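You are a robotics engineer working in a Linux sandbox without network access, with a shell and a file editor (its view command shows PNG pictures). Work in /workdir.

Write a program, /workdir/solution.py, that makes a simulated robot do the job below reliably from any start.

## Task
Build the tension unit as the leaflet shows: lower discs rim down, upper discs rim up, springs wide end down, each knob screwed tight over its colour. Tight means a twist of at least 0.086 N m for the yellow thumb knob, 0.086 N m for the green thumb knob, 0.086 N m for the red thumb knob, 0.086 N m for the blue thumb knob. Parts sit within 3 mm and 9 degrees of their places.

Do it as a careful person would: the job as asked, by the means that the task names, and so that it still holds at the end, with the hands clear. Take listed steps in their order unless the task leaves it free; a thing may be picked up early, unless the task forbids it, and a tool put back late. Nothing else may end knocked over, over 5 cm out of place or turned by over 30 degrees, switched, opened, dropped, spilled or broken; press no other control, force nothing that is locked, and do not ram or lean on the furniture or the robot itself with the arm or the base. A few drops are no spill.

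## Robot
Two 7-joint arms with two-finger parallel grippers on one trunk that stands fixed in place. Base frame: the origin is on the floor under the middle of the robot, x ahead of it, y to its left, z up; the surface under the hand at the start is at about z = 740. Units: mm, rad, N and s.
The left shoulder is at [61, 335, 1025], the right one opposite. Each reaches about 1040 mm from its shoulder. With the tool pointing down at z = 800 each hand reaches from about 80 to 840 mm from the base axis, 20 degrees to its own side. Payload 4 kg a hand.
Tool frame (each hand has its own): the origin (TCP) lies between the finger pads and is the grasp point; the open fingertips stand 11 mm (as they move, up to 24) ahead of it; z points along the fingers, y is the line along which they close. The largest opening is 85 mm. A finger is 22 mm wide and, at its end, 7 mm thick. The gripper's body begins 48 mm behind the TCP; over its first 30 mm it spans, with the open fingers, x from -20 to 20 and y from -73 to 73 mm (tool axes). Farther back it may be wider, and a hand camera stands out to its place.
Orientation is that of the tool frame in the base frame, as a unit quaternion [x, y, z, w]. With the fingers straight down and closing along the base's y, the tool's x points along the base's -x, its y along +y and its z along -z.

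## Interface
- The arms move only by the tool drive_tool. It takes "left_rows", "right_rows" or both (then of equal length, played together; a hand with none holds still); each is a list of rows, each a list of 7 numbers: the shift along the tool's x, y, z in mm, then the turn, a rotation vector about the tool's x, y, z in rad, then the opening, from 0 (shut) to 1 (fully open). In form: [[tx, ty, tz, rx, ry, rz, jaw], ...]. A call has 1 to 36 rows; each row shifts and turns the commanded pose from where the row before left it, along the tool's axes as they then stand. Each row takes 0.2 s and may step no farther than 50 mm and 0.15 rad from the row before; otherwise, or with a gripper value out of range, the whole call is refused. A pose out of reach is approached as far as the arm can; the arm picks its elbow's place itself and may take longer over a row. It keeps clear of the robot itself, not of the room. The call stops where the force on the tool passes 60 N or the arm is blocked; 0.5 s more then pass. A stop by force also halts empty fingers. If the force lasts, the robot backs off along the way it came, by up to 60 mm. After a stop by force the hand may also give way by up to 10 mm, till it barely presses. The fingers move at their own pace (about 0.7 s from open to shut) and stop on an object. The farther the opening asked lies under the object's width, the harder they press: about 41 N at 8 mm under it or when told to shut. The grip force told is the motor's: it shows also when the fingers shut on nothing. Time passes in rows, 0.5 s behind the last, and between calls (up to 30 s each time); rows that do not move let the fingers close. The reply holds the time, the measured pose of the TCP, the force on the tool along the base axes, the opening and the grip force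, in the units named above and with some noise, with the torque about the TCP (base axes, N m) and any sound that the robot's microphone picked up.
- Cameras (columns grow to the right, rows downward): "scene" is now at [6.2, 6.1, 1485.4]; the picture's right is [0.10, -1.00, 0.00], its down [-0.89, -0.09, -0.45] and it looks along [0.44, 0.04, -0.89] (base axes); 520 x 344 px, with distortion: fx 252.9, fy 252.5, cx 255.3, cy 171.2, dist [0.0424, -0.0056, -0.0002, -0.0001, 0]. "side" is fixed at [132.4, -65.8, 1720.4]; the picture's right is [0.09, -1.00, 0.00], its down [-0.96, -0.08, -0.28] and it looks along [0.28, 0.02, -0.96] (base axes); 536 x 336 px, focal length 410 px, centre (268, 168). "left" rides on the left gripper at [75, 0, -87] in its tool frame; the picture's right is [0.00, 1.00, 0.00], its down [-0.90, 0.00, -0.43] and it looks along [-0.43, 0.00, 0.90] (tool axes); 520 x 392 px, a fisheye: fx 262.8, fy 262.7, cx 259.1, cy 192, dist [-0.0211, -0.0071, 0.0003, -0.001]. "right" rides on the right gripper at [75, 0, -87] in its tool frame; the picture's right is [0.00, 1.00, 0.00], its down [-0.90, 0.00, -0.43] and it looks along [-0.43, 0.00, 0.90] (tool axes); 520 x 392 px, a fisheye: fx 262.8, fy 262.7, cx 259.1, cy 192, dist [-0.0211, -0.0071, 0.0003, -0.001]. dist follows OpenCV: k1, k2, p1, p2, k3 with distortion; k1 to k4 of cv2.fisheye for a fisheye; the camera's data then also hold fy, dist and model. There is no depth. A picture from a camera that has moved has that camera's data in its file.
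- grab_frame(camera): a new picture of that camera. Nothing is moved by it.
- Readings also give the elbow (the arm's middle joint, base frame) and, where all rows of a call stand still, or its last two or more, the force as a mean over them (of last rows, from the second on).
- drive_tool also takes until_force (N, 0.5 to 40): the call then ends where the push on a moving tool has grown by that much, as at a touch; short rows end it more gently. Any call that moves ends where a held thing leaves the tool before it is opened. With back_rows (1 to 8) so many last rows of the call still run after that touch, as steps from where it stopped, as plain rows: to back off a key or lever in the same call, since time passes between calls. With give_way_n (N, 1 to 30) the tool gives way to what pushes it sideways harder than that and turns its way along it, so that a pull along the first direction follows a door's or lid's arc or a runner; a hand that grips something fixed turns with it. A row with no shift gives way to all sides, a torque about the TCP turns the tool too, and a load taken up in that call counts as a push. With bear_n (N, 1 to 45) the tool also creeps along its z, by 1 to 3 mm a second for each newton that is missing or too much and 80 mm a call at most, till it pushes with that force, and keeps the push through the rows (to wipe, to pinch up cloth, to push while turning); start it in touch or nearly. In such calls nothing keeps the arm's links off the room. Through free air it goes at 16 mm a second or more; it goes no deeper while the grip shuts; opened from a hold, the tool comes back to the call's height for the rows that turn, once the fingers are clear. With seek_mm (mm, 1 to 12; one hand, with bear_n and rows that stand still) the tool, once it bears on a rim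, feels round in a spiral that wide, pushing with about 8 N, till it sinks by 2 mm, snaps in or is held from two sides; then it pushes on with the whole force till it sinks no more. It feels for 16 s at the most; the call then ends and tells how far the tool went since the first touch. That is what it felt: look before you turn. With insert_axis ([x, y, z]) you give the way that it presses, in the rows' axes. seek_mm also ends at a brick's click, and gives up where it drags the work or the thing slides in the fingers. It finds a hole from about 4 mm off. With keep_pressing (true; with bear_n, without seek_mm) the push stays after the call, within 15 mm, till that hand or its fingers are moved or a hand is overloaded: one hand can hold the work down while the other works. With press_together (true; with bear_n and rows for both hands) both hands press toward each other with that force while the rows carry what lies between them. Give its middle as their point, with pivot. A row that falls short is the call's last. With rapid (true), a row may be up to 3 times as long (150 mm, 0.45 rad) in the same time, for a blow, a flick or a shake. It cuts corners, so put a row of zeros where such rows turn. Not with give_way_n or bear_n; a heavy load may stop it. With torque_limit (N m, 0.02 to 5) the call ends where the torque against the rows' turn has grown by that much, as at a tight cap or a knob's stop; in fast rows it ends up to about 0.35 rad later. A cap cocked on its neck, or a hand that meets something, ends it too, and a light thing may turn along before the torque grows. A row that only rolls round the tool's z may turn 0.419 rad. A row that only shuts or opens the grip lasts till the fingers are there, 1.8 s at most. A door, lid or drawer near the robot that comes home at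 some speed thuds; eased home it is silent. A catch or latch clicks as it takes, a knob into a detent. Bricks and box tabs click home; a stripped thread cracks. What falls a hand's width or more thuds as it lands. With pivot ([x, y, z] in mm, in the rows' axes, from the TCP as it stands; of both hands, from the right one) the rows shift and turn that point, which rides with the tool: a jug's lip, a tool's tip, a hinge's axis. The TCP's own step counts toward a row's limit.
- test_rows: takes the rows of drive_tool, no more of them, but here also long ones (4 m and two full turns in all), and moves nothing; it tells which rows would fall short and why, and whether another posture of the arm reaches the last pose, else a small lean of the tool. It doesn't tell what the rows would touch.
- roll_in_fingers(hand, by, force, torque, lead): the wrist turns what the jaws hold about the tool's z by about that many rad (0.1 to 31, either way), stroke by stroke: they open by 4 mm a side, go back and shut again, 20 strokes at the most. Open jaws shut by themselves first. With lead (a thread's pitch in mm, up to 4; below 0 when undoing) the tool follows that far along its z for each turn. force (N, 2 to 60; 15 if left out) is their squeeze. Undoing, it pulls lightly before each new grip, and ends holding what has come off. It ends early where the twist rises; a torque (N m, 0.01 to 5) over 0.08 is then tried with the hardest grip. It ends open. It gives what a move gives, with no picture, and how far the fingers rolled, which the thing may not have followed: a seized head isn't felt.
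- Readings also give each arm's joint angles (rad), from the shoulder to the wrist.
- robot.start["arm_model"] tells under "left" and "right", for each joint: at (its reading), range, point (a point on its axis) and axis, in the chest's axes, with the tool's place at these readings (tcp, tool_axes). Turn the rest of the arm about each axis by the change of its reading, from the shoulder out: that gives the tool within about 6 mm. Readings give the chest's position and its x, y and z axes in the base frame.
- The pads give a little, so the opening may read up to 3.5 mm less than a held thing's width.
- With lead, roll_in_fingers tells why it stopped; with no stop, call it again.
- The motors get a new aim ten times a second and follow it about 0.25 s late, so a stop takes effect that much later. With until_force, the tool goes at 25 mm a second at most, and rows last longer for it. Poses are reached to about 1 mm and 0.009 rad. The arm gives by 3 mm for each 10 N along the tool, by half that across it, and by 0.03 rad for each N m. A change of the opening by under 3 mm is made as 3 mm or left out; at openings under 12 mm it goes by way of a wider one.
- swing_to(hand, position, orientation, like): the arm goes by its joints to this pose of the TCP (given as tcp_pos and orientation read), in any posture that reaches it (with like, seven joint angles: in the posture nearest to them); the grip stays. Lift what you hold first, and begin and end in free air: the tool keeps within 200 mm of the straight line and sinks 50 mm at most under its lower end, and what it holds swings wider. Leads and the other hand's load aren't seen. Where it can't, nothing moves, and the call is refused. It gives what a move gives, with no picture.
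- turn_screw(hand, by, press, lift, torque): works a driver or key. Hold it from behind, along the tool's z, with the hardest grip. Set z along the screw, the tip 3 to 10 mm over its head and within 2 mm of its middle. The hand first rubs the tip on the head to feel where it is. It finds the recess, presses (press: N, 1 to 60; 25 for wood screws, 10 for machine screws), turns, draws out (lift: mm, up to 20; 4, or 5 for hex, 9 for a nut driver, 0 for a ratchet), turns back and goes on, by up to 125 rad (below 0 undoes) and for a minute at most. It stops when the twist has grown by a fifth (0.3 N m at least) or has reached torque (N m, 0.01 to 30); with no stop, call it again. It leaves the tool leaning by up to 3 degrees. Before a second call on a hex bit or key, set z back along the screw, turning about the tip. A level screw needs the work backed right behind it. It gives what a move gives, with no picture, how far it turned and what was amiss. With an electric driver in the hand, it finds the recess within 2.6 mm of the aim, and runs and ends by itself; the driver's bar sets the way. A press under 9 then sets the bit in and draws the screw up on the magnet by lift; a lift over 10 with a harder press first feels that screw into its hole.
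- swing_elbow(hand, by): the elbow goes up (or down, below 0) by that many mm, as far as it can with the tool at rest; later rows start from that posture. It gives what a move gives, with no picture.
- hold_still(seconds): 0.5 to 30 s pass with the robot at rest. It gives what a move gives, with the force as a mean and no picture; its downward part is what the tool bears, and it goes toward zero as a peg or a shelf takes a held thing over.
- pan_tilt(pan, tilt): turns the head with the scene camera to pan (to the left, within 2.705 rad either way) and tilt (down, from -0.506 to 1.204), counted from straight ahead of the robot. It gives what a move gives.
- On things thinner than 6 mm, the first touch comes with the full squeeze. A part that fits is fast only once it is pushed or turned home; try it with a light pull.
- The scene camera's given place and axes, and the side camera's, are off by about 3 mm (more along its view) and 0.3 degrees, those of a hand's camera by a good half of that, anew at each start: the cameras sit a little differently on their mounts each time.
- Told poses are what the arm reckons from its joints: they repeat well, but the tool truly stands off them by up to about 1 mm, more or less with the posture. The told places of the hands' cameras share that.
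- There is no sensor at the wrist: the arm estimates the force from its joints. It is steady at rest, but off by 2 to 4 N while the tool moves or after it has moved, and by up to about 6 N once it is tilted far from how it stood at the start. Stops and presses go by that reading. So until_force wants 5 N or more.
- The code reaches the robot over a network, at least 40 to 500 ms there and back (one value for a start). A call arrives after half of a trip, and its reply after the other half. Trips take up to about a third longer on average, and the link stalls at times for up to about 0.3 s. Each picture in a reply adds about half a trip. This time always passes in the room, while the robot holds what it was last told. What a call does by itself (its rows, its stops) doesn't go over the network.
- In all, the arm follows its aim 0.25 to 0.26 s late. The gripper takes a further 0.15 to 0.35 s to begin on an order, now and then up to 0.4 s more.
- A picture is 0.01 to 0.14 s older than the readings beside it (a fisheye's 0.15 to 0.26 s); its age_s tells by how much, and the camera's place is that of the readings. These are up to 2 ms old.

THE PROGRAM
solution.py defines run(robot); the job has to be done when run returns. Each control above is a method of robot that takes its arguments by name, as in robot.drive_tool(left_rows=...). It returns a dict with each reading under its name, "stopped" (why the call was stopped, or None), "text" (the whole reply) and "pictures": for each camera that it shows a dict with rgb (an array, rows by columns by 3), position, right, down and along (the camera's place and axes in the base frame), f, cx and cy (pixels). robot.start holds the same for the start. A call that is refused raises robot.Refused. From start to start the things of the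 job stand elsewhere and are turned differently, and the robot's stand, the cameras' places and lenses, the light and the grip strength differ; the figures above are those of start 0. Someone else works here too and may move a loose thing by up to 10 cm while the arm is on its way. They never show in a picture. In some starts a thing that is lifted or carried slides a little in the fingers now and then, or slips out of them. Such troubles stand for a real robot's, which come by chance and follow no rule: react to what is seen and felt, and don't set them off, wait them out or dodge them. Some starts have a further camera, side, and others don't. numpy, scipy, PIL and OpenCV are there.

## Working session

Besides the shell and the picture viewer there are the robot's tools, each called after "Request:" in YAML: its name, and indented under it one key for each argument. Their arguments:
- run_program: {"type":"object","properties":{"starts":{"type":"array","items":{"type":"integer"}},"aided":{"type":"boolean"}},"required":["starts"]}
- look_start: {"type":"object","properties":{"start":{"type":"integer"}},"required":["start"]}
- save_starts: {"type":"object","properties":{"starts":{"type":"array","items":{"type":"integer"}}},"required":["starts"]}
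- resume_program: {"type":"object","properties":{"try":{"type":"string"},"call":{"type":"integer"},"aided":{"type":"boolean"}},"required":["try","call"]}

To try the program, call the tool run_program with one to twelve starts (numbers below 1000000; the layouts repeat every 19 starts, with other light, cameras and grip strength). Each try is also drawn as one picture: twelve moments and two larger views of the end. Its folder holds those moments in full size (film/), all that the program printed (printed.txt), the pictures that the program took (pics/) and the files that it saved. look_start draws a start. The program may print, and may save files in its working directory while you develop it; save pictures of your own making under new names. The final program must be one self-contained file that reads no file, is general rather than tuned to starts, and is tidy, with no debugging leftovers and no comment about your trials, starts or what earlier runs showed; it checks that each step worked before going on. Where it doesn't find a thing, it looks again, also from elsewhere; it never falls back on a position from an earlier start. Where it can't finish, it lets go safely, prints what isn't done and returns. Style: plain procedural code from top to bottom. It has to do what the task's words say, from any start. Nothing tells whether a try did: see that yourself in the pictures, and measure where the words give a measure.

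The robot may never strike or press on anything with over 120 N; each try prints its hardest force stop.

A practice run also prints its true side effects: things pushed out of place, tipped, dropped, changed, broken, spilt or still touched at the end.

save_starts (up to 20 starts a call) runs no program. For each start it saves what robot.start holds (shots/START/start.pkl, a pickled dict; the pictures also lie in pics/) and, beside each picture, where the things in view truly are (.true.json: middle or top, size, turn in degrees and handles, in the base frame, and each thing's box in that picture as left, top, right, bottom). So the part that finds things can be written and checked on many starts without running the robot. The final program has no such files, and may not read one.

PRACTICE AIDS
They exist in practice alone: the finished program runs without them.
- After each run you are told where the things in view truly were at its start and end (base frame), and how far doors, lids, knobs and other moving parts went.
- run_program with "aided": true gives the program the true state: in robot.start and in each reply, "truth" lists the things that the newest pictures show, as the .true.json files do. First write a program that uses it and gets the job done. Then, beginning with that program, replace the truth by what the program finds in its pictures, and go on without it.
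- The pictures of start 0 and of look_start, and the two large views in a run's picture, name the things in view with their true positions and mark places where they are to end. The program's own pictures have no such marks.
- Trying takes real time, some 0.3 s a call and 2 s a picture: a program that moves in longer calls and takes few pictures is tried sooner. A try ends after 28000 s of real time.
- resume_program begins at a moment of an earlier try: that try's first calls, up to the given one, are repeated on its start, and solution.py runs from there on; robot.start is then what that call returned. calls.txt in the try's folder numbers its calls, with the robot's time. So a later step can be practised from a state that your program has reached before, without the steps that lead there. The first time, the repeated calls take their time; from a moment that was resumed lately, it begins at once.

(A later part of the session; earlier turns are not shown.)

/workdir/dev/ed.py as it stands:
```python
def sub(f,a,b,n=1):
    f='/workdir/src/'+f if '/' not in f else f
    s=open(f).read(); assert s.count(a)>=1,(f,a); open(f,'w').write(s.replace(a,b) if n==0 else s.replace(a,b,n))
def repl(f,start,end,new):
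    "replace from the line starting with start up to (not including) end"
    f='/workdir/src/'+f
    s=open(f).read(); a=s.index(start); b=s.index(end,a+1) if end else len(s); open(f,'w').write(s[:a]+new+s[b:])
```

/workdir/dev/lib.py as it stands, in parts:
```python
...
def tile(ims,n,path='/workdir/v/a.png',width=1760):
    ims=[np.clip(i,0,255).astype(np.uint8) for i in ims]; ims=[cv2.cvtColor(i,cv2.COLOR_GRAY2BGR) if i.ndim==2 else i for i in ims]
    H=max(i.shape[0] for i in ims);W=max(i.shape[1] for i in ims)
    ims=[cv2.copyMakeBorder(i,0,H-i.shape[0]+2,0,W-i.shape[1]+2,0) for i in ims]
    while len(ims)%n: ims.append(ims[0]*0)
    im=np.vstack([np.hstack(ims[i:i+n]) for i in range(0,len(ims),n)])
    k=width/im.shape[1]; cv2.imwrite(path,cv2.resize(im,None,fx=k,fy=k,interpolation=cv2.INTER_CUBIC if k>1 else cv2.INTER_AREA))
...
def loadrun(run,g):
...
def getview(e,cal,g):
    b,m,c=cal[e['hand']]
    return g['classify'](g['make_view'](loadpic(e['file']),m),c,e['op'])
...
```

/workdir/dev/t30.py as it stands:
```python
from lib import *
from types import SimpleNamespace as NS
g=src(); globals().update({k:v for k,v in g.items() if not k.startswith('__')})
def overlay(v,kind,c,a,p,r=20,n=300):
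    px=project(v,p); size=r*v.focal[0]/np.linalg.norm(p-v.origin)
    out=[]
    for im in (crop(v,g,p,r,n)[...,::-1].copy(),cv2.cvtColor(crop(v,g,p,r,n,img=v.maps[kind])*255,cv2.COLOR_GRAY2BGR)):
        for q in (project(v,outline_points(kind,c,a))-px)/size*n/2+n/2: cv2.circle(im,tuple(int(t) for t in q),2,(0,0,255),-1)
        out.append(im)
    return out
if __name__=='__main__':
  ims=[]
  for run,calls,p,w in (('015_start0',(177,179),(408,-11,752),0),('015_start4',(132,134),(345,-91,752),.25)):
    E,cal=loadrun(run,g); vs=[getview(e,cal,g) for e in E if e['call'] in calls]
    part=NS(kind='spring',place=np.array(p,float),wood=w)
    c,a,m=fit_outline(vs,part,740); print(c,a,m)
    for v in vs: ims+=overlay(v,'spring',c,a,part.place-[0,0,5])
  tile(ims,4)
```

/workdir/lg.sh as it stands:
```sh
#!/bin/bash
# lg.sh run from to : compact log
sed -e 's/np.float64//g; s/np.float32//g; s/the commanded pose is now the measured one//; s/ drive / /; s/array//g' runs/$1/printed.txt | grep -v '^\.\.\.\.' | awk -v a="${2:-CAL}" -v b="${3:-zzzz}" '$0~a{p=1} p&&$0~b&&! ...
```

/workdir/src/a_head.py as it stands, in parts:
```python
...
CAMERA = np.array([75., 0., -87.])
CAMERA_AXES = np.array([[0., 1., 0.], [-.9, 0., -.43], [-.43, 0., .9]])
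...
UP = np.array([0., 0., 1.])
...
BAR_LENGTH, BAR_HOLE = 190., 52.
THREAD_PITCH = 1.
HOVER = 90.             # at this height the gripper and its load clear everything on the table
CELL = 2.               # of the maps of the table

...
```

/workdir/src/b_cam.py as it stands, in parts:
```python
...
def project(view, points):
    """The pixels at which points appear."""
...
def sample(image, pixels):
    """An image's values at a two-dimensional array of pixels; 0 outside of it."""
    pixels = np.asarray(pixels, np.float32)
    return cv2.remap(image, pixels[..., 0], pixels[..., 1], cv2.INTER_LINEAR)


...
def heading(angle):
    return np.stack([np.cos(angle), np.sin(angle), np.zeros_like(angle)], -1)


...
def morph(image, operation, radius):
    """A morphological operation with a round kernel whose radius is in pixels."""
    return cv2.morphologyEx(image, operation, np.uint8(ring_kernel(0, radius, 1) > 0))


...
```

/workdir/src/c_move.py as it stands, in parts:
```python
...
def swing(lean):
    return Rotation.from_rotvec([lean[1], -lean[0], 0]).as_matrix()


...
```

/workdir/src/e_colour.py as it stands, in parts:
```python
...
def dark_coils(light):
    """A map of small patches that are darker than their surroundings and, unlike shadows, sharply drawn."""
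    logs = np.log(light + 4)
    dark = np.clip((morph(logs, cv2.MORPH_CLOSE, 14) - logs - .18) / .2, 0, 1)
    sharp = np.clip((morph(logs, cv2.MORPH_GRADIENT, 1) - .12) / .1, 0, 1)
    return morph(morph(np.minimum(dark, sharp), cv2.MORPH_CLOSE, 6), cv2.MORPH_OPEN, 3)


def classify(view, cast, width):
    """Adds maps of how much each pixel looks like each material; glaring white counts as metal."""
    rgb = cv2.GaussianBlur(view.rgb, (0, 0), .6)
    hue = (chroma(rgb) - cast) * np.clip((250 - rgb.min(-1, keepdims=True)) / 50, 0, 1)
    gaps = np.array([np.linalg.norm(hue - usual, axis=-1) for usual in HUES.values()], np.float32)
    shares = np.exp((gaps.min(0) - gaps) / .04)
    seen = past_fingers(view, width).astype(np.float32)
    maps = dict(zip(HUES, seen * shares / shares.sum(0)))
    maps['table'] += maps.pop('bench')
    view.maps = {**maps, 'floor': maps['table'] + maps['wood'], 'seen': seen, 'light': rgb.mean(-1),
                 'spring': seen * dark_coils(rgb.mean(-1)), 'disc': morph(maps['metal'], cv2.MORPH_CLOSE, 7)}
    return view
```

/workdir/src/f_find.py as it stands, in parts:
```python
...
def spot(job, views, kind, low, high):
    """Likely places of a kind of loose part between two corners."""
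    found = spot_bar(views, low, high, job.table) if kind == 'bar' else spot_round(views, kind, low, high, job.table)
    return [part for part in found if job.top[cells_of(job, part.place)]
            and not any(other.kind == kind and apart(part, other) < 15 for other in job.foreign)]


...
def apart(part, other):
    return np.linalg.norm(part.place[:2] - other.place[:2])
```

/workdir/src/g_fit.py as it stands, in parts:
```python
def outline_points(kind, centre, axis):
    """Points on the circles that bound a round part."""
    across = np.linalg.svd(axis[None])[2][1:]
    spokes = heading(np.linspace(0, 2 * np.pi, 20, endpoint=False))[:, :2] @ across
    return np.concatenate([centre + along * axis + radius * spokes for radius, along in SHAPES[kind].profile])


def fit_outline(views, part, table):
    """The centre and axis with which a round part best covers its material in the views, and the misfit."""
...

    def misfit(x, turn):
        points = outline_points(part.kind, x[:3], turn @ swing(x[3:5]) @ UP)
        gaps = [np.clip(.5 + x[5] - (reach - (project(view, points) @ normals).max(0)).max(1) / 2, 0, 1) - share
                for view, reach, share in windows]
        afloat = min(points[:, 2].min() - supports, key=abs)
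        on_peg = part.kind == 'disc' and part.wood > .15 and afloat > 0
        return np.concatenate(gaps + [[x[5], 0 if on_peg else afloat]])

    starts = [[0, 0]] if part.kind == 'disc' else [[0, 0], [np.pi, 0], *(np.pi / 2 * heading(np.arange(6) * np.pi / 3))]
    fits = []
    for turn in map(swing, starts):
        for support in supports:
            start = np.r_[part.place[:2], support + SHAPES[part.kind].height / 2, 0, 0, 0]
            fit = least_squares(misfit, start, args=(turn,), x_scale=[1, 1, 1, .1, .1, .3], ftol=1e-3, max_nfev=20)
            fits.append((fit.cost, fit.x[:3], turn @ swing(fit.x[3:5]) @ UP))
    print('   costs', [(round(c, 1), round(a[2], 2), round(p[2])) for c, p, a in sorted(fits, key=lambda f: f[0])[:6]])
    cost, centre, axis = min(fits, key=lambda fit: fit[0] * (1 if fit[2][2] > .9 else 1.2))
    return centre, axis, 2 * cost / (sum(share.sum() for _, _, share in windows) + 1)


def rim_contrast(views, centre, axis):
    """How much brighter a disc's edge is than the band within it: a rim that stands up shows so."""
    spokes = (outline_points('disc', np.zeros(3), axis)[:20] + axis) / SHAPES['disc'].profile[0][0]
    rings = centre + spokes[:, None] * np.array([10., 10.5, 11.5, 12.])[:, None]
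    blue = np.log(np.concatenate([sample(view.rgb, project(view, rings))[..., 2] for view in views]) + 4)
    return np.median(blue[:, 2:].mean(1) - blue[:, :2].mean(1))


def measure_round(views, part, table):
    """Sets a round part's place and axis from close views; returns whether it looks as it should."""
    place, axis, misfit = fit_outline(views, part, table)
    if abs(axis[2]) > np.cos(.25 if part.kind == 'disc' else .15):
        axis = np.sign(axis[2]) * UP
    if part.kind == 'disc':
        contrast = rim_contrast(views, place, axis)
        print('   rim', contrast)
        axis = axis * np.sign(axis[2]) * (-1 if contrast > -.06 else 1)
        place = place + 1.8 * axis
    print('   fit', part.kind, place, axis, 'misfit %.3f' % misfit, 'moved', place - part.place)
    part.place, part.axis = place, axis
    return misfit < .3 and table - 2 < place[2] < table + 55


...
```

View /workdir/v/a.png

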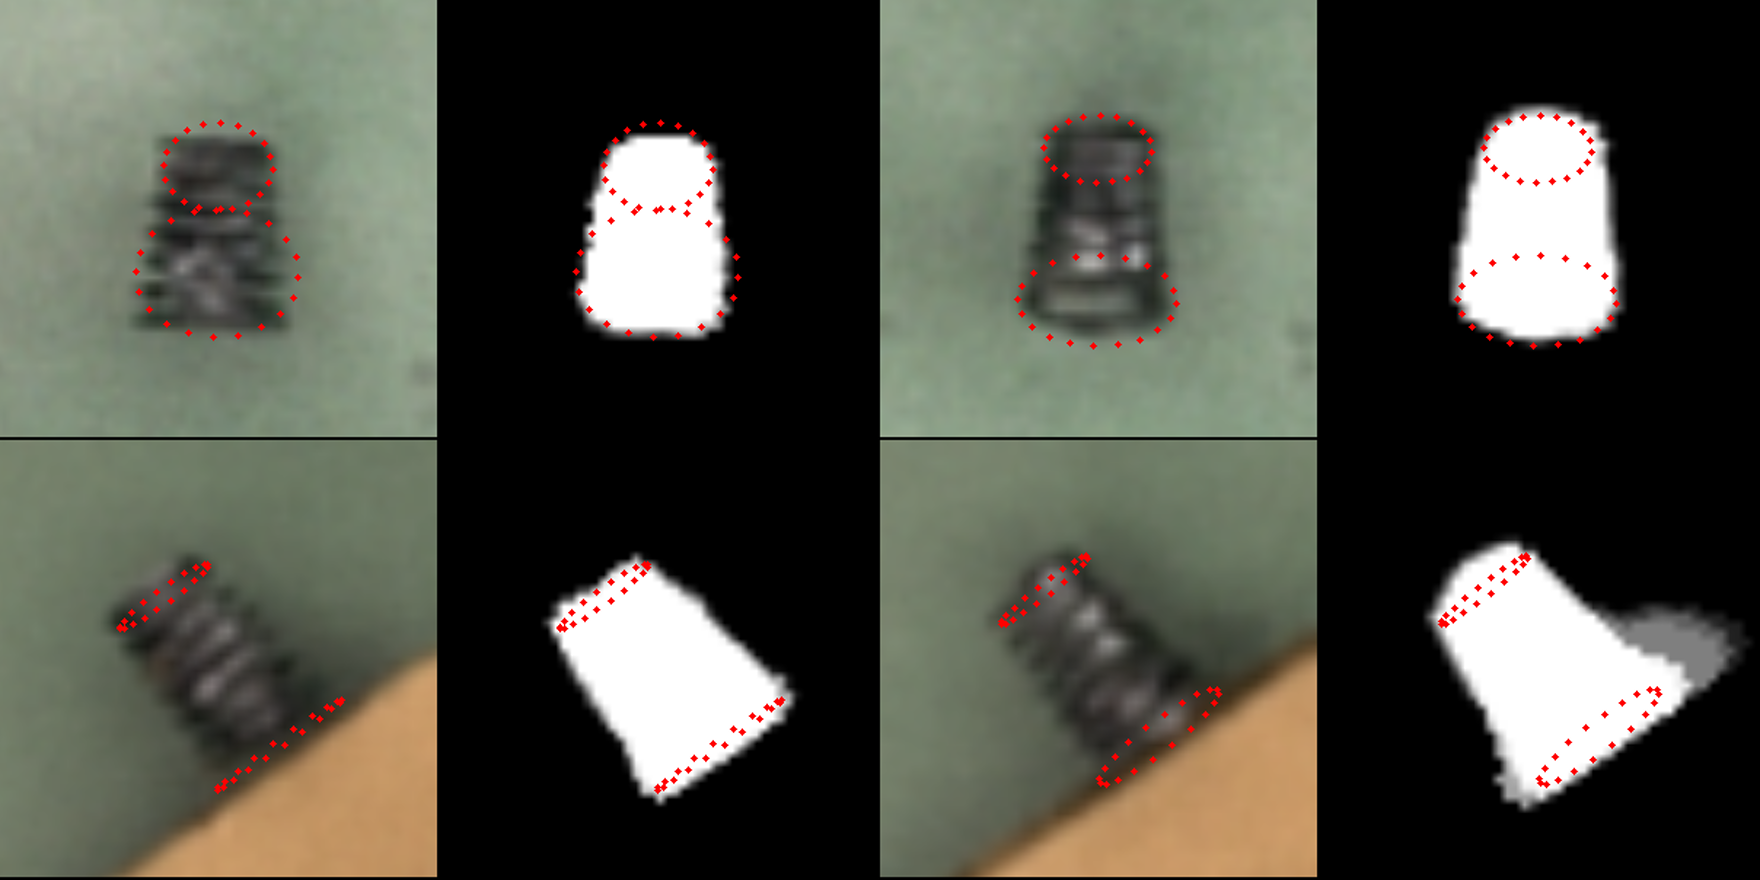

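```bash
cd /workdir/dev && python - <<'EOF'
from ed import *
repl('g_fit.py','    def misfit(x, turn):','def rim_contrast','''    def misfit(x, turn):
        axis = turn @ swing(x[3:5]) @ UP
        points = outline_points(part.kind, x[:3], axis)
        gaps = [np.clip(.5 + x[5] - (reach - (project(view, points) @ normals).max(0)).max(1) / 2, 0, 1) - share
                for view, reach, share in windows]
        afloat = min(points[:, 2].min() - supports, key=abs)
        on_peg = part.kind == 'disc' and part.wood > .15 and afloat > 0
        leaning = x[3:5] if abs(turn[2, 2]) > .5 else [axis[2] - turn[2, 2]]
        return np.concatenate(gaps + [[x[5], 0 if on_peg else afloat], np.divide(leaning, .2 if part.wood > .1 else .04)])

    lying = (np.pi / 2 + TAPER) * heading(np.arange(8) * np.pi / 4)
    fits = []
    for turn in map(swing, [[0, 0]] if part.kind == 'disc' else [[0, 0], [np.pi, 0], *lying]):
        for support in supports:
            z = support - outline_points(part.kind, np.zeros(3), turn @ UP)[:, 2].min()
            fit = least_squares(misfit, np.r_[part.place[:2], z, 0, 0, 0], args=(turn,), x_scale=[1, 1, 1, .1, .1, .3],
                                ftol=1e-3, max_nfev=20)
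            fits.append((fit.cost, fit.x[:3], turn @ swing(fit.x[3:5]) @ UP))
    print('   costs', [(round(float(c), 1), round(float(a[2]), 2), round(p[2])) for c, p, a in sorted(fits, key=lambda f: f[0])[:5]])
    cost, centre, axis = min(fits, key=lambda fit: fit[0] * (1 if fit[2][2] > .9 else 1.2))
    return centre, axis, 2 * cost / (sum(share.sum() for _, _, share in windows) + 1)


''')
sub('a_head.py','THREAD_PITCH = 1.\n','THREAD_PITCH = 1.\nTAPER = .12             # of the springs and knobs\n')
sub('e_colour.py','cv2.MORPH_OPEN, 3)','cv2.MORPH_OPEN, 2.3)')
EOF
python t30.py;python t29.py spring,yellow,green,red,blue,disc 015_start0 015_start4 015_start7 | sed 's/np.float64//g; s/array//g' | grep -E "costs|fit|rim" | sed 's/moved.*//' | tr -d '\n' | sed 's/   costs/\ncosts/g' | cut -c1-200
```

```text
   costs [(7.7, -0.11, 745), (22.2, -0.11, 746), (28.3, -0.11, 745), (32.6, 1.0, 749), (32.8, -1.0, 748)]
[409.18 -10.14 745.27] [-0.84 -0.53 -0.11] 0.04276460721297445
   costs [(13.2, -0.11, 745), (13.2, -0.11, 746), (30.1, -0.76, 748), (38.1, -0.12, 746), (43.5, 0.87, 750)]
[345.99 -91.52 745.41] [-0.99  0.07 -0.11] 0.05684837457060204

costs [(14.2, 0.99, 758)]   rim -0.12760663   fit disc [558.93 175.49 760.3 ] [0. 0. 1.] misfit 0.038 
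costs [(14.8, 0.99, 756)]   rim -0.20539379   fit disc [507.57 185.86 757.89] [0. 0. 1.] misfit 0.040 
costs [(22.4, 0.99, 758)]   rim -0.20120025   fit disc [457.02 196.3  760.07] [0. 0. 1.] misfit 0.051 
costs [(46.0, 0.98, 756)]   rim -0.17838407   fit disc [405.97 206.99 757.96] [0. 0. 1.] misfit 0.090 
costs [(37.8, 0.98, 766)]   rim 0.4074669   fit disc [569.92 224.43 763.93] [-0. -0. -1.] misfit 0.076 
costs [(12.1, 1.0, 763)]   rim 0.3179729   fit disc [518.74 235.44 761.51] [-0. -0. -1.] misfit 0.031 
costs [(19.4, 0.99, 766)]   rim 0.47951078   fit disc [467.99 245.19 763.71] [-0. -0. -1.] misfit 0.042 
costs [(26.7, 0.99, 764)]   rim 0.62759376   fit disc [417.18 255.8  762.33] [-0. -0. -1.] misfit 0.052 
costs [(3.8, 1.0, 756), (17.6, -0.34, 755), (19.3, -0.99, 756), (23.8, -0.11, 753), (24.7, -0.35, 755)]   fit spring [ 547.85 -189.58  756.35] [0. 0. 1.] misfit 0.023 
costs [(2.5, 0.99, 758), (13.7, -0.99, 755), (24.2, -0.09, 754), (25.4, -0.06, 754), (25.8, 0.02, 755)]   fit spring [ 443.2  -194.42  757.52] [0. 0. 1.] misfit 0.016 
costs [(3.1, 0.99, 757), (16.6, -0.98, 756), (20.0, 0.02, 755), (22.6, -0.13, 753), (23.4, 0.0, 755)]   fit spring [ 495.39 -190.97  757.34] [0. 0. 1.] misfit 0.021 
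costs [(2.4, 1.0, 757), (11.9, -0.99, 756), (22.0, -0.01, 755), (23.6, -0.08, 754), (26.3, -0.1, 754)]   fit spring [ 391.64 -196.38  756.95] [0. 0. 1.] misfit 0.016 
costs [(9.3, -0.12, 745), (21.4, -0.11, 746), (29.0, -0.11, 745), (31.5, -1.0, 748), (32.1, 1.0, 749)]   fit spring [409.27 -10.09 745.02] [-0.81 -0.58 -0.12] misfit 0.052 
costs [(29.5, 0.99, 757)]   rim -0.21912432   fit disc [395.72 290.13 758.48] [0. 0. 1.] misfit 0.062 
costs [(19.0, 1.0, 757)]   rim -0.27475214   fit disc [446.41 295.   758.82] [0. 0. 1.] misfit 0.043 
costs [(11.0, 0.99, 757)]   rim -0.20444107   fit disc [498.   301.45 758.95] [0. 0. 1.] misfit 0.030 
costs [(14.8, 0.99, 757)]   rim -0.2041173   fit disc [548.34 306.54 758.91] [0. 0. 1.] misfit 0.038 
costs [(19.1, 1.0, 765)]   rim 0.3136797   fit disc [387.81 340.01 763.27] [-0. -0. -1.] misfit 0.038 
costs [(14.8, 1.0, 764)]   rim 0.35910845   fit disc [439.24 345.27 762.12] [-0. -0. -1.] misfit 0.031 
costs [(21.3, 1.0, 766)]   rim 0.35784483   fit disc [490.04 349.81 764.37] [-0. -0. -1.] misfit 0.044 
costs [(32.2, 1.0, 767)]   rim 0.3578534   fit disc [541.54 355.46 765.2 ] [-0. -0. -1.] misfit 0.061 
costs [(13.1, -0.11, 745), (13.1, -0.12, 745), (29.9, -0.76, 748), (38.0, -0.11, 746), (43.7, 0.92, 750)]   fit spring [345.98 -91.61 745.36] [-0.99  0.08 -0.11] misfit 0.056 
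costs [(4.6, 0.99, 757), (14.8, -0.99, 755), (19.2, 0.05, 755), (25.5, -0.12, 753), (26.9, -0.1, 753)]   fit spring [ 429.71 -100.81  756.93] [0. 0. 1.] misfit 0.029 
costs [(5.5, 1.0, 757), (12.3, -0.99, 756), (28.9, -0.08, 754), (29.6, 0.01, 755), (29.8, 0.02, 755)]   fit spring [ 482.2  -105.95  756.98] [0. 0. 1.] misfit 0.035 
costs [(2.5, 1.0, 757), (17.4, -0.3, 755), (17.5, 0.28, 757), (17.6, -1.0, 755), (27.0, -0.32, 755)]   fit spring [ 533.6  -109.09  756.57] [0. 0. 1.] misfit 0.015 
costs [(5.3, 0.99, 757), (16.0, -0.99, 755), (19.1, -0.01, 754), (23.8, -0.11, 753), (27.9, -0.1, 753)]   fit spring [ 481.17 -104.83  756.67] [0. 0. 1.] misfit 0.035 
costs [(2.9, 0.99, 757), (15.1, -1.0, 755), (22.3, -0.11, 753), (22.3, 0.03, 754), (25.1, -0.11, 753)]   fit spring [ 481.61 -106.33  756.75] [0. 0. 1.] misfit 0.021 
costs [(9.2, 1.0, 756), (15.4, -0.99, 756), (31.0, -0.24, 758), (36.3, -0.22, 758), (39.9, -0.3, 758)]   fit yellow [ 478.19 -156.51  755.58] [0. 0. 1.] misfit 0.021 
costs [(3.4, 1.0, 749), (17.9, -1.0, 747), (28.2, -0.19, 750), (36.4, -0.17, 750), (36.4, -0.15, 750)]   fit green [367.28 -32.63 748.65] [0. 0. 1.] misfit 0.008 
costs [(5.2, 1.0, 749), (20.7, -1.0, 747), (26.8, -0.12, 750), (28.5, -0.14, 751), (32.1, -0.12, 750)]   fit red [ 598.73 -156.21  749.21] [0. 0. 1.] misfit 0.014 
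costs [(2.3, 0.99, 758), (11.3, -0.99, 757), (24.0, -0.24, 759), (30.8, -0.23, 759), (31.0, -0.25, 759)]   fit blue [ 426.08 -151.71  758.21] [0. 0. 1.] misfit 0.006 
costs [(25.9, 1.0, 757)]   rim -0.18439841   fit disc [601.09 227.94 758.53] [0. 0. 1.] misfit 0.064 
costs [(17.7, 0.99, 756)]   rim -0.3164723   fit disc [550.21 240.09 758.05] [0. 0. 1.] misfit 0.042 
costs [(24.5, 0.99, 756)]   rim -0.2569661   fit disc [499.46 251.98 758.26] [0. 0. 1.] misfit 0.055 
costs [(39.0, 0.99, 758)]   rim -0.28342128   fit disc [448.05 264.16 760.2 ] [0. 0. 1.] misfit 0.080 
costs [(48.4, 1.0, 765)]   rim 0.3925097   fit disc [611.3  276.28 763.01] [-0. -0. -1.] misfit 0.087 
costs [(13.2, 0.99, 764)]   rim 0.179744   fit disc [559.74 288.94 762.29] [-0. -0. -1.] misfit 0.034 
costs [(21.1, 0.97, 766)]   rim 0.25633836   fit disc [508.31 300.44 764.1 ] [-0. -0. -1.] misfit 0.043 
costs [(33.6, 0.96, 765)]   rim 0.08163881   fit disc [457.39 312.01 762.78] [-0.26 -0.05 -0.96] misfit 0.067 
costs [(1.7, 1.0, 757), (9.7, -0.99, 756), (20.9, 0.02, 755), (23.4, -0.11, 753), (27.1, -0.12, 754)]   fit spring [ 464.61 -130.18  756.82] [0. 0. 1.] misfit 0.012 
costs [(5.9, 1.0, 757), (10.8, -0.98, 756), (12.8, 0.0, 755), (15.0, -0.1, 753), (29.1, -0.11, 753)]   fit spring [ 516.72 -134.58  756.57] [0. 0. 1.] misfit 0.039 
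costs [(23.0, 1.0, 756), (33.6, -0.34, 755), (36.7, -0.99, 756), (41.0, 0.06, 755), (46.3, 0.17, 756)]   fit spring [ 620.49 -141.53  756.26] [0. 0. 1.] misfit 0.120 
costs [(7.1, 0.99, 757), (23.1, -1.0, 755), (25.3, -0.31, 755), (25.6, -0.35, 755), (27.6, 0.26, 756)]   fit spring [ 567.61 -137.68  756.56] [0. 0. 1.] misfit 0.050 
costs [(4.0, 0.99, 758), (16.6, -0.99, 756), (34.6, -0.26, 758), (43.0, -0.27, 758), (43.1, -0.28, 758)]   fit yellow [ 565.35 -186.09  758.08] [0. 0. 1.] misfit 0.009 
costs [(3.7, 1.0, 749), (19.1, -0.99, 747), (31.7, -0.19, 750), (35.4, -0.17, 750), (37.3, -0.17, 750)]   fit green [458.95 -56.06 748.9 ] [0. 0. 1.] misfit 0.009 
costs [(5.6, 0.93, 753), (16.2, 0.98, 756), (20.0, -0.33, 752), (22.4, -0.32, 752), (23.8, -0.98, 750)]   fit red [ 618.2  -222.93  752.76] [-0.04 -0.37  0.93] misfit 0.013 
costs [(3.6, 0.99, 758), (15.7, -0.99, 756), (26.2, -0.35, 759), (35.8, -0.24, 758), (37.9, -0.3, 758)]   fit blue [ 513.35 -182.46  758.31] [0. 0. 1.] misfit 0.009 
```

```bash
cd /workdir && W=170 ./lg.sh 015_start4 "CAL" "STEP spring at yellow" | grep -E "CAL|fit disc|plan|until_force': 8|seek" | cut -c1-150 | head -50; cat > dev/t31.py <<'EOF'
from t30 import *
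ims=[]
for run,calls,p,w in (('015_start4',None,0,0),('015_start7',None,0,0)):
    E,cal=loadrun(run,g); job=pickle.load(open(f'/workdir/dev/job_{run}.pkl','rb'))
    E=[e for e in E if 'disc' in e['step'] and e['tag'] is None]
    for k in (0,3,4,7):
        vs=[getview(e,cal,g) for e in E[2*k:2*k+2]]
        tcp=vs[1].origin-(CAMERA@CAMERA_AXES.T)@vs[1].axes
        part=min(spot(job,[vs[1]],'disc',tcp[:2]-140,tcp[:2]+140),key=lambda p:apart(p,NS(place=tcp)))
        c,a,m=fit_outline(vs,part,740); print(c,a,m)
        for v in vs: ims+=overlay(v,'disc',c,a,part.place,24)
tile(ims,8)
EOF
cd dev; python t31.py
```

```text
CAL right [516.84  89.91 767.85  -0.  ] -0.11055030721344274 [ 0.28 -0.27 -7.04] [ 0.22 -0.02  0.08]
CAL left [515.64  90.88 768.16   0.  ] 0.07045481007076683 [1.1  0.5  1.24] [ 0.11 -0.05  0.07]
   plan namespace(cost=(6.728927981131237), pose=([409.09, 131.09, 766.35,   1.92,   0.  ,   0.  ]), pitch=(-0.0), offset=([ 0.,  0., 21.]), direct=Tr
   #38 t=73.3 l n=5 {'until_force': 8} [545.2, 91.1, 795.2] yaw 1.574 z(0.001 0.001) op 11.9 g 31.9 F [3.1, 0.9, 0.2] Tz 0.19 q7 0.934 
   fit disc [395.73 290.2  758.42] [0. 0. 1.] misfit 0.065 moved [ 0.09 -0.68 -0.58]
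   plan namespace(cost=(5.495566816731914), pose=([395.73, 290.2 , 776.42,   1.68,   0.  ,   0.  ]), pitch=(0.0), offset=([ 0.,  0., 18.]), direct=Tru
   #49 t=96.6 l n=8 {'until_force': 8} [516.7, 169.0, 796.7] yaw -0.096 z(0.006 -0.002) op 23.5 g 31.2 F [3.0, -0.6, 0.5] Tz 0.2 q7 2.351 
   fit disc [446.38 295.05 758.65] [0. 0. 1.] misfit 0.056 moved [ 0.74  0.18 -0.36]
   plan namespace(cost=(5.561133633463828), pose=([446.38, 295.05, 776.65,   0.02,   0.  ,   0.  ]), pitch=(0.0), offset=([ 0.,  0., 18.]), direct=Tru
   #60 t=117.8 l n=8 {'until_force': 8} [515.2, 117.3, 796.6] yaw -0.064 z(0.004 0.002) op 24.9 g 31.5 F [0.4, -0.1, -1.0] Tz 0.08 q7 2.248 
   fit disc [498.08 301.49 758.66] [0. 0. 1.] misfit 0.030 moved [ 0.44 -1.39 -0.34]
   plan namespace(cost=(8.148889728288182), pose=([498.08, 301.49, 776.66,   1.61,   0.  ,   0.  ]), pitch=(0.0), offset=([ 0.,  0., 18.]), direct=Tru
   #71 t=138.5 l n=8 {'until_force': 8} [516.1, 65.6, 822.4] yaw -0.156 z(0.004 -0.002) op 24.1 g 32.1 F [-1.0, 0.3, 0.1] Tz 0.2 q7 2.292 ['stopped in
   #72 t=139.7 l n=6 {'until_force': 8} [516.0, 65.4, 822.2] yaw -0.156 z(0.004 -0.002) op 24.1 g 31.9 F [-0.2, 0.2, -0.4] Tz 0.2 q7 2.292 ['stopped i
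   #73 t=144.8 l n=2 {'bear_n': 8, 'seek_mm': 5, 'insert_axis': [(0.004143593927795077), (0.0016818351801523438), (0.999990000979904)]} [517.5, 64.1, 
   fit disc [548.38 306.58 758.66] [0. 0. 1.] misfit 0.030 moved [ 0.73 -0.3  -0.34]
   plan namespace(cost=(13.657820504303988), pose=([548.38, 306.58, 776.66,   0.07,   0.  ,   0.  ]), pitch=(0.0), offset=([ 0.,  0., 18.]), direct=Tr
   #85 t=163.9 l n=8 {'until_force': 8} [516.3, 12.7, 796.4] yaw -0.102 z(-0.004 -0.004) op 24.9 g 32.0 F [0.7, -0.2, -1.2] Tz 0.21 q7 2.176 
   fit disc [387.8  339.88 763.47] [-0. -0. -1.] misfit 0.034 moved [-1.85 -3.    4.46]
   plan namespace(cost=(4.025698459365101), pose=([387.8 , 339.88, 781.47,   1.7 ,   0.  ,   0.  ]), pitch=(0.0), offset=([ 0.,  0., 18.]), direct=Tru
   #96 t=184.6 l n=6 {'until_force': 8} [516.1, 168.6, 803.9] yaw -0.098 z(-0.002 -0.002) op 24.1 g 32.2 F [1.1, -0.2, -0.2] Tz 0.08 q7 2.346 
   fit disc [439.27 345.19 762.05] [-0. -0. -1.] misfit 0.027 moved [-0.37 -1.69  3.04]
   plan namespace(cost=(3.0900000000000007), pose=([439.27, 345.19, 780.05,   1.71,   0.  ,   0.  ]), pitch=(0.0), offset=([ 0.,  0., 18.]), direct=Tr
   #107 t=204.5 l n=6 {'until_force': 8} [516.8, 117.0, 805.0] yaw -0.066 z(0.006 -0.002) op 23.5 g 31.0 F [2.7, -1.4, 0.4] Tz 0.19 q7 2.236 
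   fit disc [490.03 349.81 764.27] [-0. -0. -1.] misfit 0.039 moved [-1.62 -3.06  5.27]
   plan namespace(cost=(2.8950000000000005), pose=([490.03, 349.81, 782.27,   1.59,   0.  ,   0.  ]), pitch=(0.0), offset=([ 0.,  0., 18.]), direct=Tr
   #118 t=224.5 l n=6 {'until_force': 8} [515.7, 65.0, 804.7] yaw -0.154 z(0.004 0.002) op 24.1 g 31.3 F [0.2, -0.2, 0.4] Tz 0.09 q7 2.25 
   fit disc [541.52 355.41 765.11] [-0. -0. -1.] misfit 0.055 moved [ 1.88 -3.46  6.11]
   plan namespace(cost=(3.0900000000000003), pose=([541.52, 355.41, 783.11,   1.6 ,   0.  ,   0.  ]), pitch=(0.0), offset=([ 0.,  0., 18.]), direct=Tr
   #129 t=247.6 l n=6 {'until_force': 8} [515.7, 12.9, 804.4] yaw -0.104 z(-0.002 -0.002) op 24.1 g 31.9 F [0.6, -0.3, -1.3] Tz 0.13 q7 2.159 
   costs [(29.5, 0.99, 757)]
[395.72 290.13 756.68] [0.1  0.09 0.99] 0.0619922046099681
   costs [(14.8, 0.99, 757)]
[548.34 306.54 757.11] [0.04 0.09 0.99] 0.03807909567438832
   costs [(19.1, 1.0, 765)]
[387.81 340.01 765.07] [0.05 0.   1.  ] 0.03844257884497613
   costs [(32.2, 1.0, 767)]
[541.54 355.46 767.  ] [-0.01 -0.01  1.  ] 0.06093587658519367
   costs [(25.9, 1.0, 757)]
[601.09 227.94 756.73] [0.03 0.05 1.  ] 0.06358509111141789
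   costs [(39.0, 0.99, 758)]
[448.05 264.16 758.4 ] [0.07 0.12 0.99] 0.07964091601774187
   costs [(48.4, 1.0, 765)]
[611.3  276.28 764.81] [-0.09  0.04  1.  ] 0.08658497471115932
   costs [(33.6, 0.96, 765)]
[457.86 312.09 764.52] [0.26 0.05 0.96] 0.06683777806643938
```

View /workdir/v/a.png

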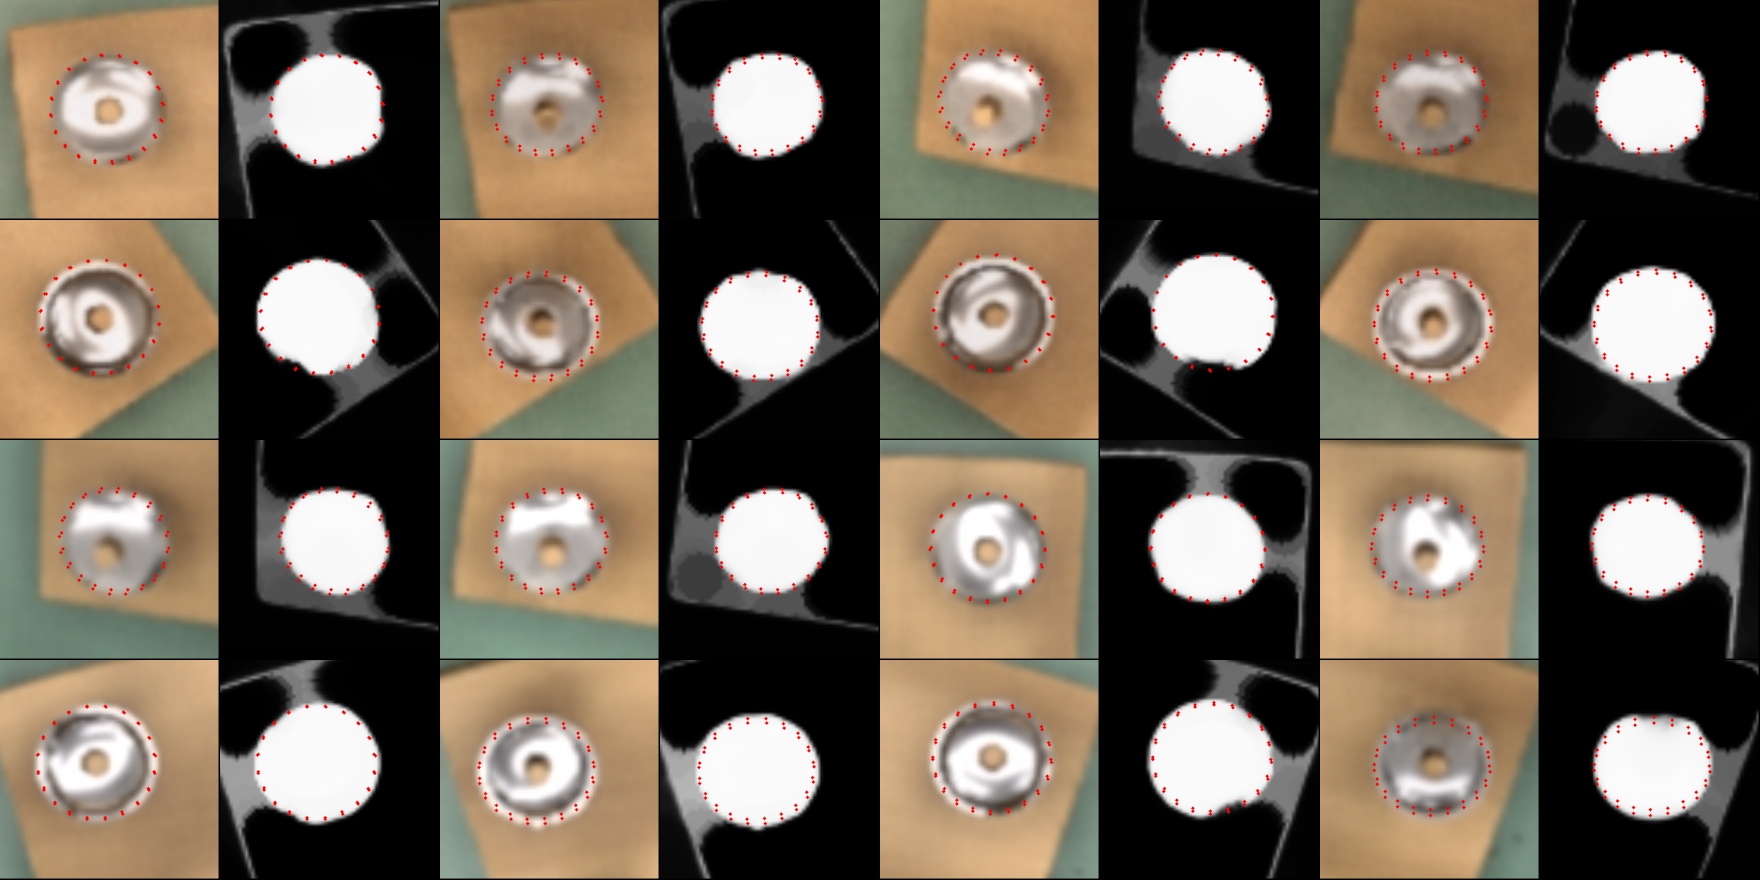

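```bash
cd /workdir/dev && python - <<'EOF'
from ed import *
sub('e_colour.py',"'disc': morph(maps['metal'], cv2.MORPH_CLOSE, 7)}","\n                 'disc': morph(morph(maps['metal'], cv2.MORPH_OPEN, 2), cv2.MORPH_CLOSE, 7)}")
sub('e_colour.py',"dark_coils(rgb.mean(-1)), \n","dark_coils(rgb.mean(-1)),\n")
sub('g_fit.py','def measure_round','''def hub_height(views, centre, axis):
    """How far a disc's hole lies above its rim, along the axis."""
    heights = np.arange(-8, 12, .5)
    circle = outline_points('disc', np.zeros(3), axis)[:20] + axis
    hole = centre + heights[:, None, None] * axis + np.concatenate([share * circle for share in (.08, .16, .24, .3)])
    return heights[np.argmin(sum(sample(view.maps['metal'], project(view, hole)).mean(1) for view in views))]


def measure_round''')
sub('g_fit.py',"print('   rim', contrast)","print('   rim', contrast, hub_height(views, place, axis * np.sign(axis[2])), place[2])")
EOF
python t29.py disc 015_start0 015_start4 015_start7 | sed 's/np.float64//g; s/array//g' | grep -E "costs|fit|rim" | sed 's/moved.*//' | tr -d '\n' | sed 's/   costs/\ncosts/g' | cut -c1-200
```

```text
costs [(4.0, 0.99, 758)]   rim -0.1303029 5.5 757.9357963487641   fit disc [559.11 175.61 759.74] [0. 0. 1.] misfit 0.012 
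costs [(4.7, 1.0, 756)]   rim -0.22481537 6.5 755.9527522702369   fit disc [507.56 185.96 757.75] [0. 0. 1.] misfit 0.014 
costs [(7.2, 0.99, 758)]   rim -0.20803928 4.0 757.9206223706077   fit disc [457.05 196.44 759.72] [0. 0. 1.] misfit 0.018 
costs [(9.8, 0.98, 756)]   rim -0.19175434 5.5 755.9383634992308   fit disc [406.05 207.11 757.74] [0. 0. 1.] misfit 0.023 
costs [(15.1, 0.96, 765)]   rim -0.0156703 0.0 765.0624548456135   fit disc [570.61 224.   763.33] [ 0.24 -0.09 -0.96] misfit 0.037 
costs [(8.4, 0.99, 763)]   rim 0.32767725 -1.0 763.4819918085592   fit disc [518.56 235.19 761.68] [-0. -0. -1.] misfit 0.024 
costs [(22.8, 1.0, 766)]   rim 0.35690784 -2.5 765.9154917635386   fit disc [467.85 244.76 764.12] [-0. -0. -1.] misfit 0.056 
costs [(13.7, 0.99, 763)]   rim 0.5890424 -2.0 763.2317180712945   fit disc [417.45 255.56 761.43] [-0. -0. -1.] misfit 0.032 
costs [(6.0, 0.99, 756)]   rim -0.24950004 4.5 756.487216953831   fit disc [395.78 290.27 758.29] [0. 0. 1.] misfit 0.015 
costs [(6.0, 1.0, 757)]   rim -0.2774508 4.5 756.7952423498144   fit disc [446.41 295.09 758.6 ] [0. 0. 1.] misfit 0.015 
costs [(4.3, 1.0, 757)]   rim -0.20883965 5.5 756.6885872136455   fit disc [498.16 301.49 758.49] [0. 0. 1.] misfit 0.014 
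costs [(4.0, 0.99, 757)]   rim -0.22632766 5.5 756.8348252645252   fit disc [548.37 306.58 758.63] [0. 0. 1.] misfit 0.012 
costs [(14.0, 1.0, 765)]   rim 0.32069325 -3.5 764.9688409068682   fit disc [387.88 339.91 763.17] [-0. -0. -1.] misfit 0.033 
costs [(13.0, 1.0, 764)]   rim 0.31079292 -3.5 764.3255568389003   fit disc [439.35 344.94 762.53] [-0. -0. -1.] misfit 0.031 
costs [(13.8, 1.0, 766)]   rim 0.3135264 -3.5 765.7357832563683   fit disc [490.04 349.72 763.94] [-0. -0. -1.] misfit 0.032 
costs [(15.3, 1.0, 767)]   rim 0.33473682 -3.0 766.9957677092124   fit disc [541.59 355.29 765.2 ] [-0. -0. -1.] misfit 0.034 
costs [(3.2, 1.0, 756)]   rim -0.20506454 6.0 756.0146005597699   fit disc [601.24 227.96 757.81] [0. 0. 1.] misfit 0.010 
costs [(3.5, 0.99, 756)]   rim -0.3136046 5.5 756.068026826558   fit disc [550.21 240.16 757.87] [0. 0. 1.] misfit 0.009 
costs [(3.2, 0.99, 756)]   rim -0.26757383 6.0 756.462969696724   fit disc [499.47 252.04 758.26] [0. 0. 1.] misfit 0.008 
costs [(3.8, 1.0, 758)]   rim -0.28861976 4.0 758.1855361004024   fit disc [448.14 264.22 759.99] [0. 0. 1.] misfit 0.009 
costs [(5.4, 1.0, 765)]   rim 0.40922737 -2.5 764.665967856728   fit disc [611.25 276.1  762.87] [-0. -0. -1.] misfit 0.012 
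costs [(4.4, 0.99, 764)]   rim 0.1502595 -2.0 763.8978486449244   fit disc [559.8  288.81 762.1 ] [-0. -0. -1.] misfit 0.012 
costs [(7.0, 0.97, 766)]   rim 0.26573706 -4.0 765.8722889522351   fit disc [508.32 300.28 764.07] [-0. -0. -1.] misfit 0.016 
costs [(10.6, 0.97, 764)]   rim 0.27230215 -4.0 764.3646676964653   fit disc [457.89 311.94 762.56] [-0. -0. -1.] misfit 0.024 
```

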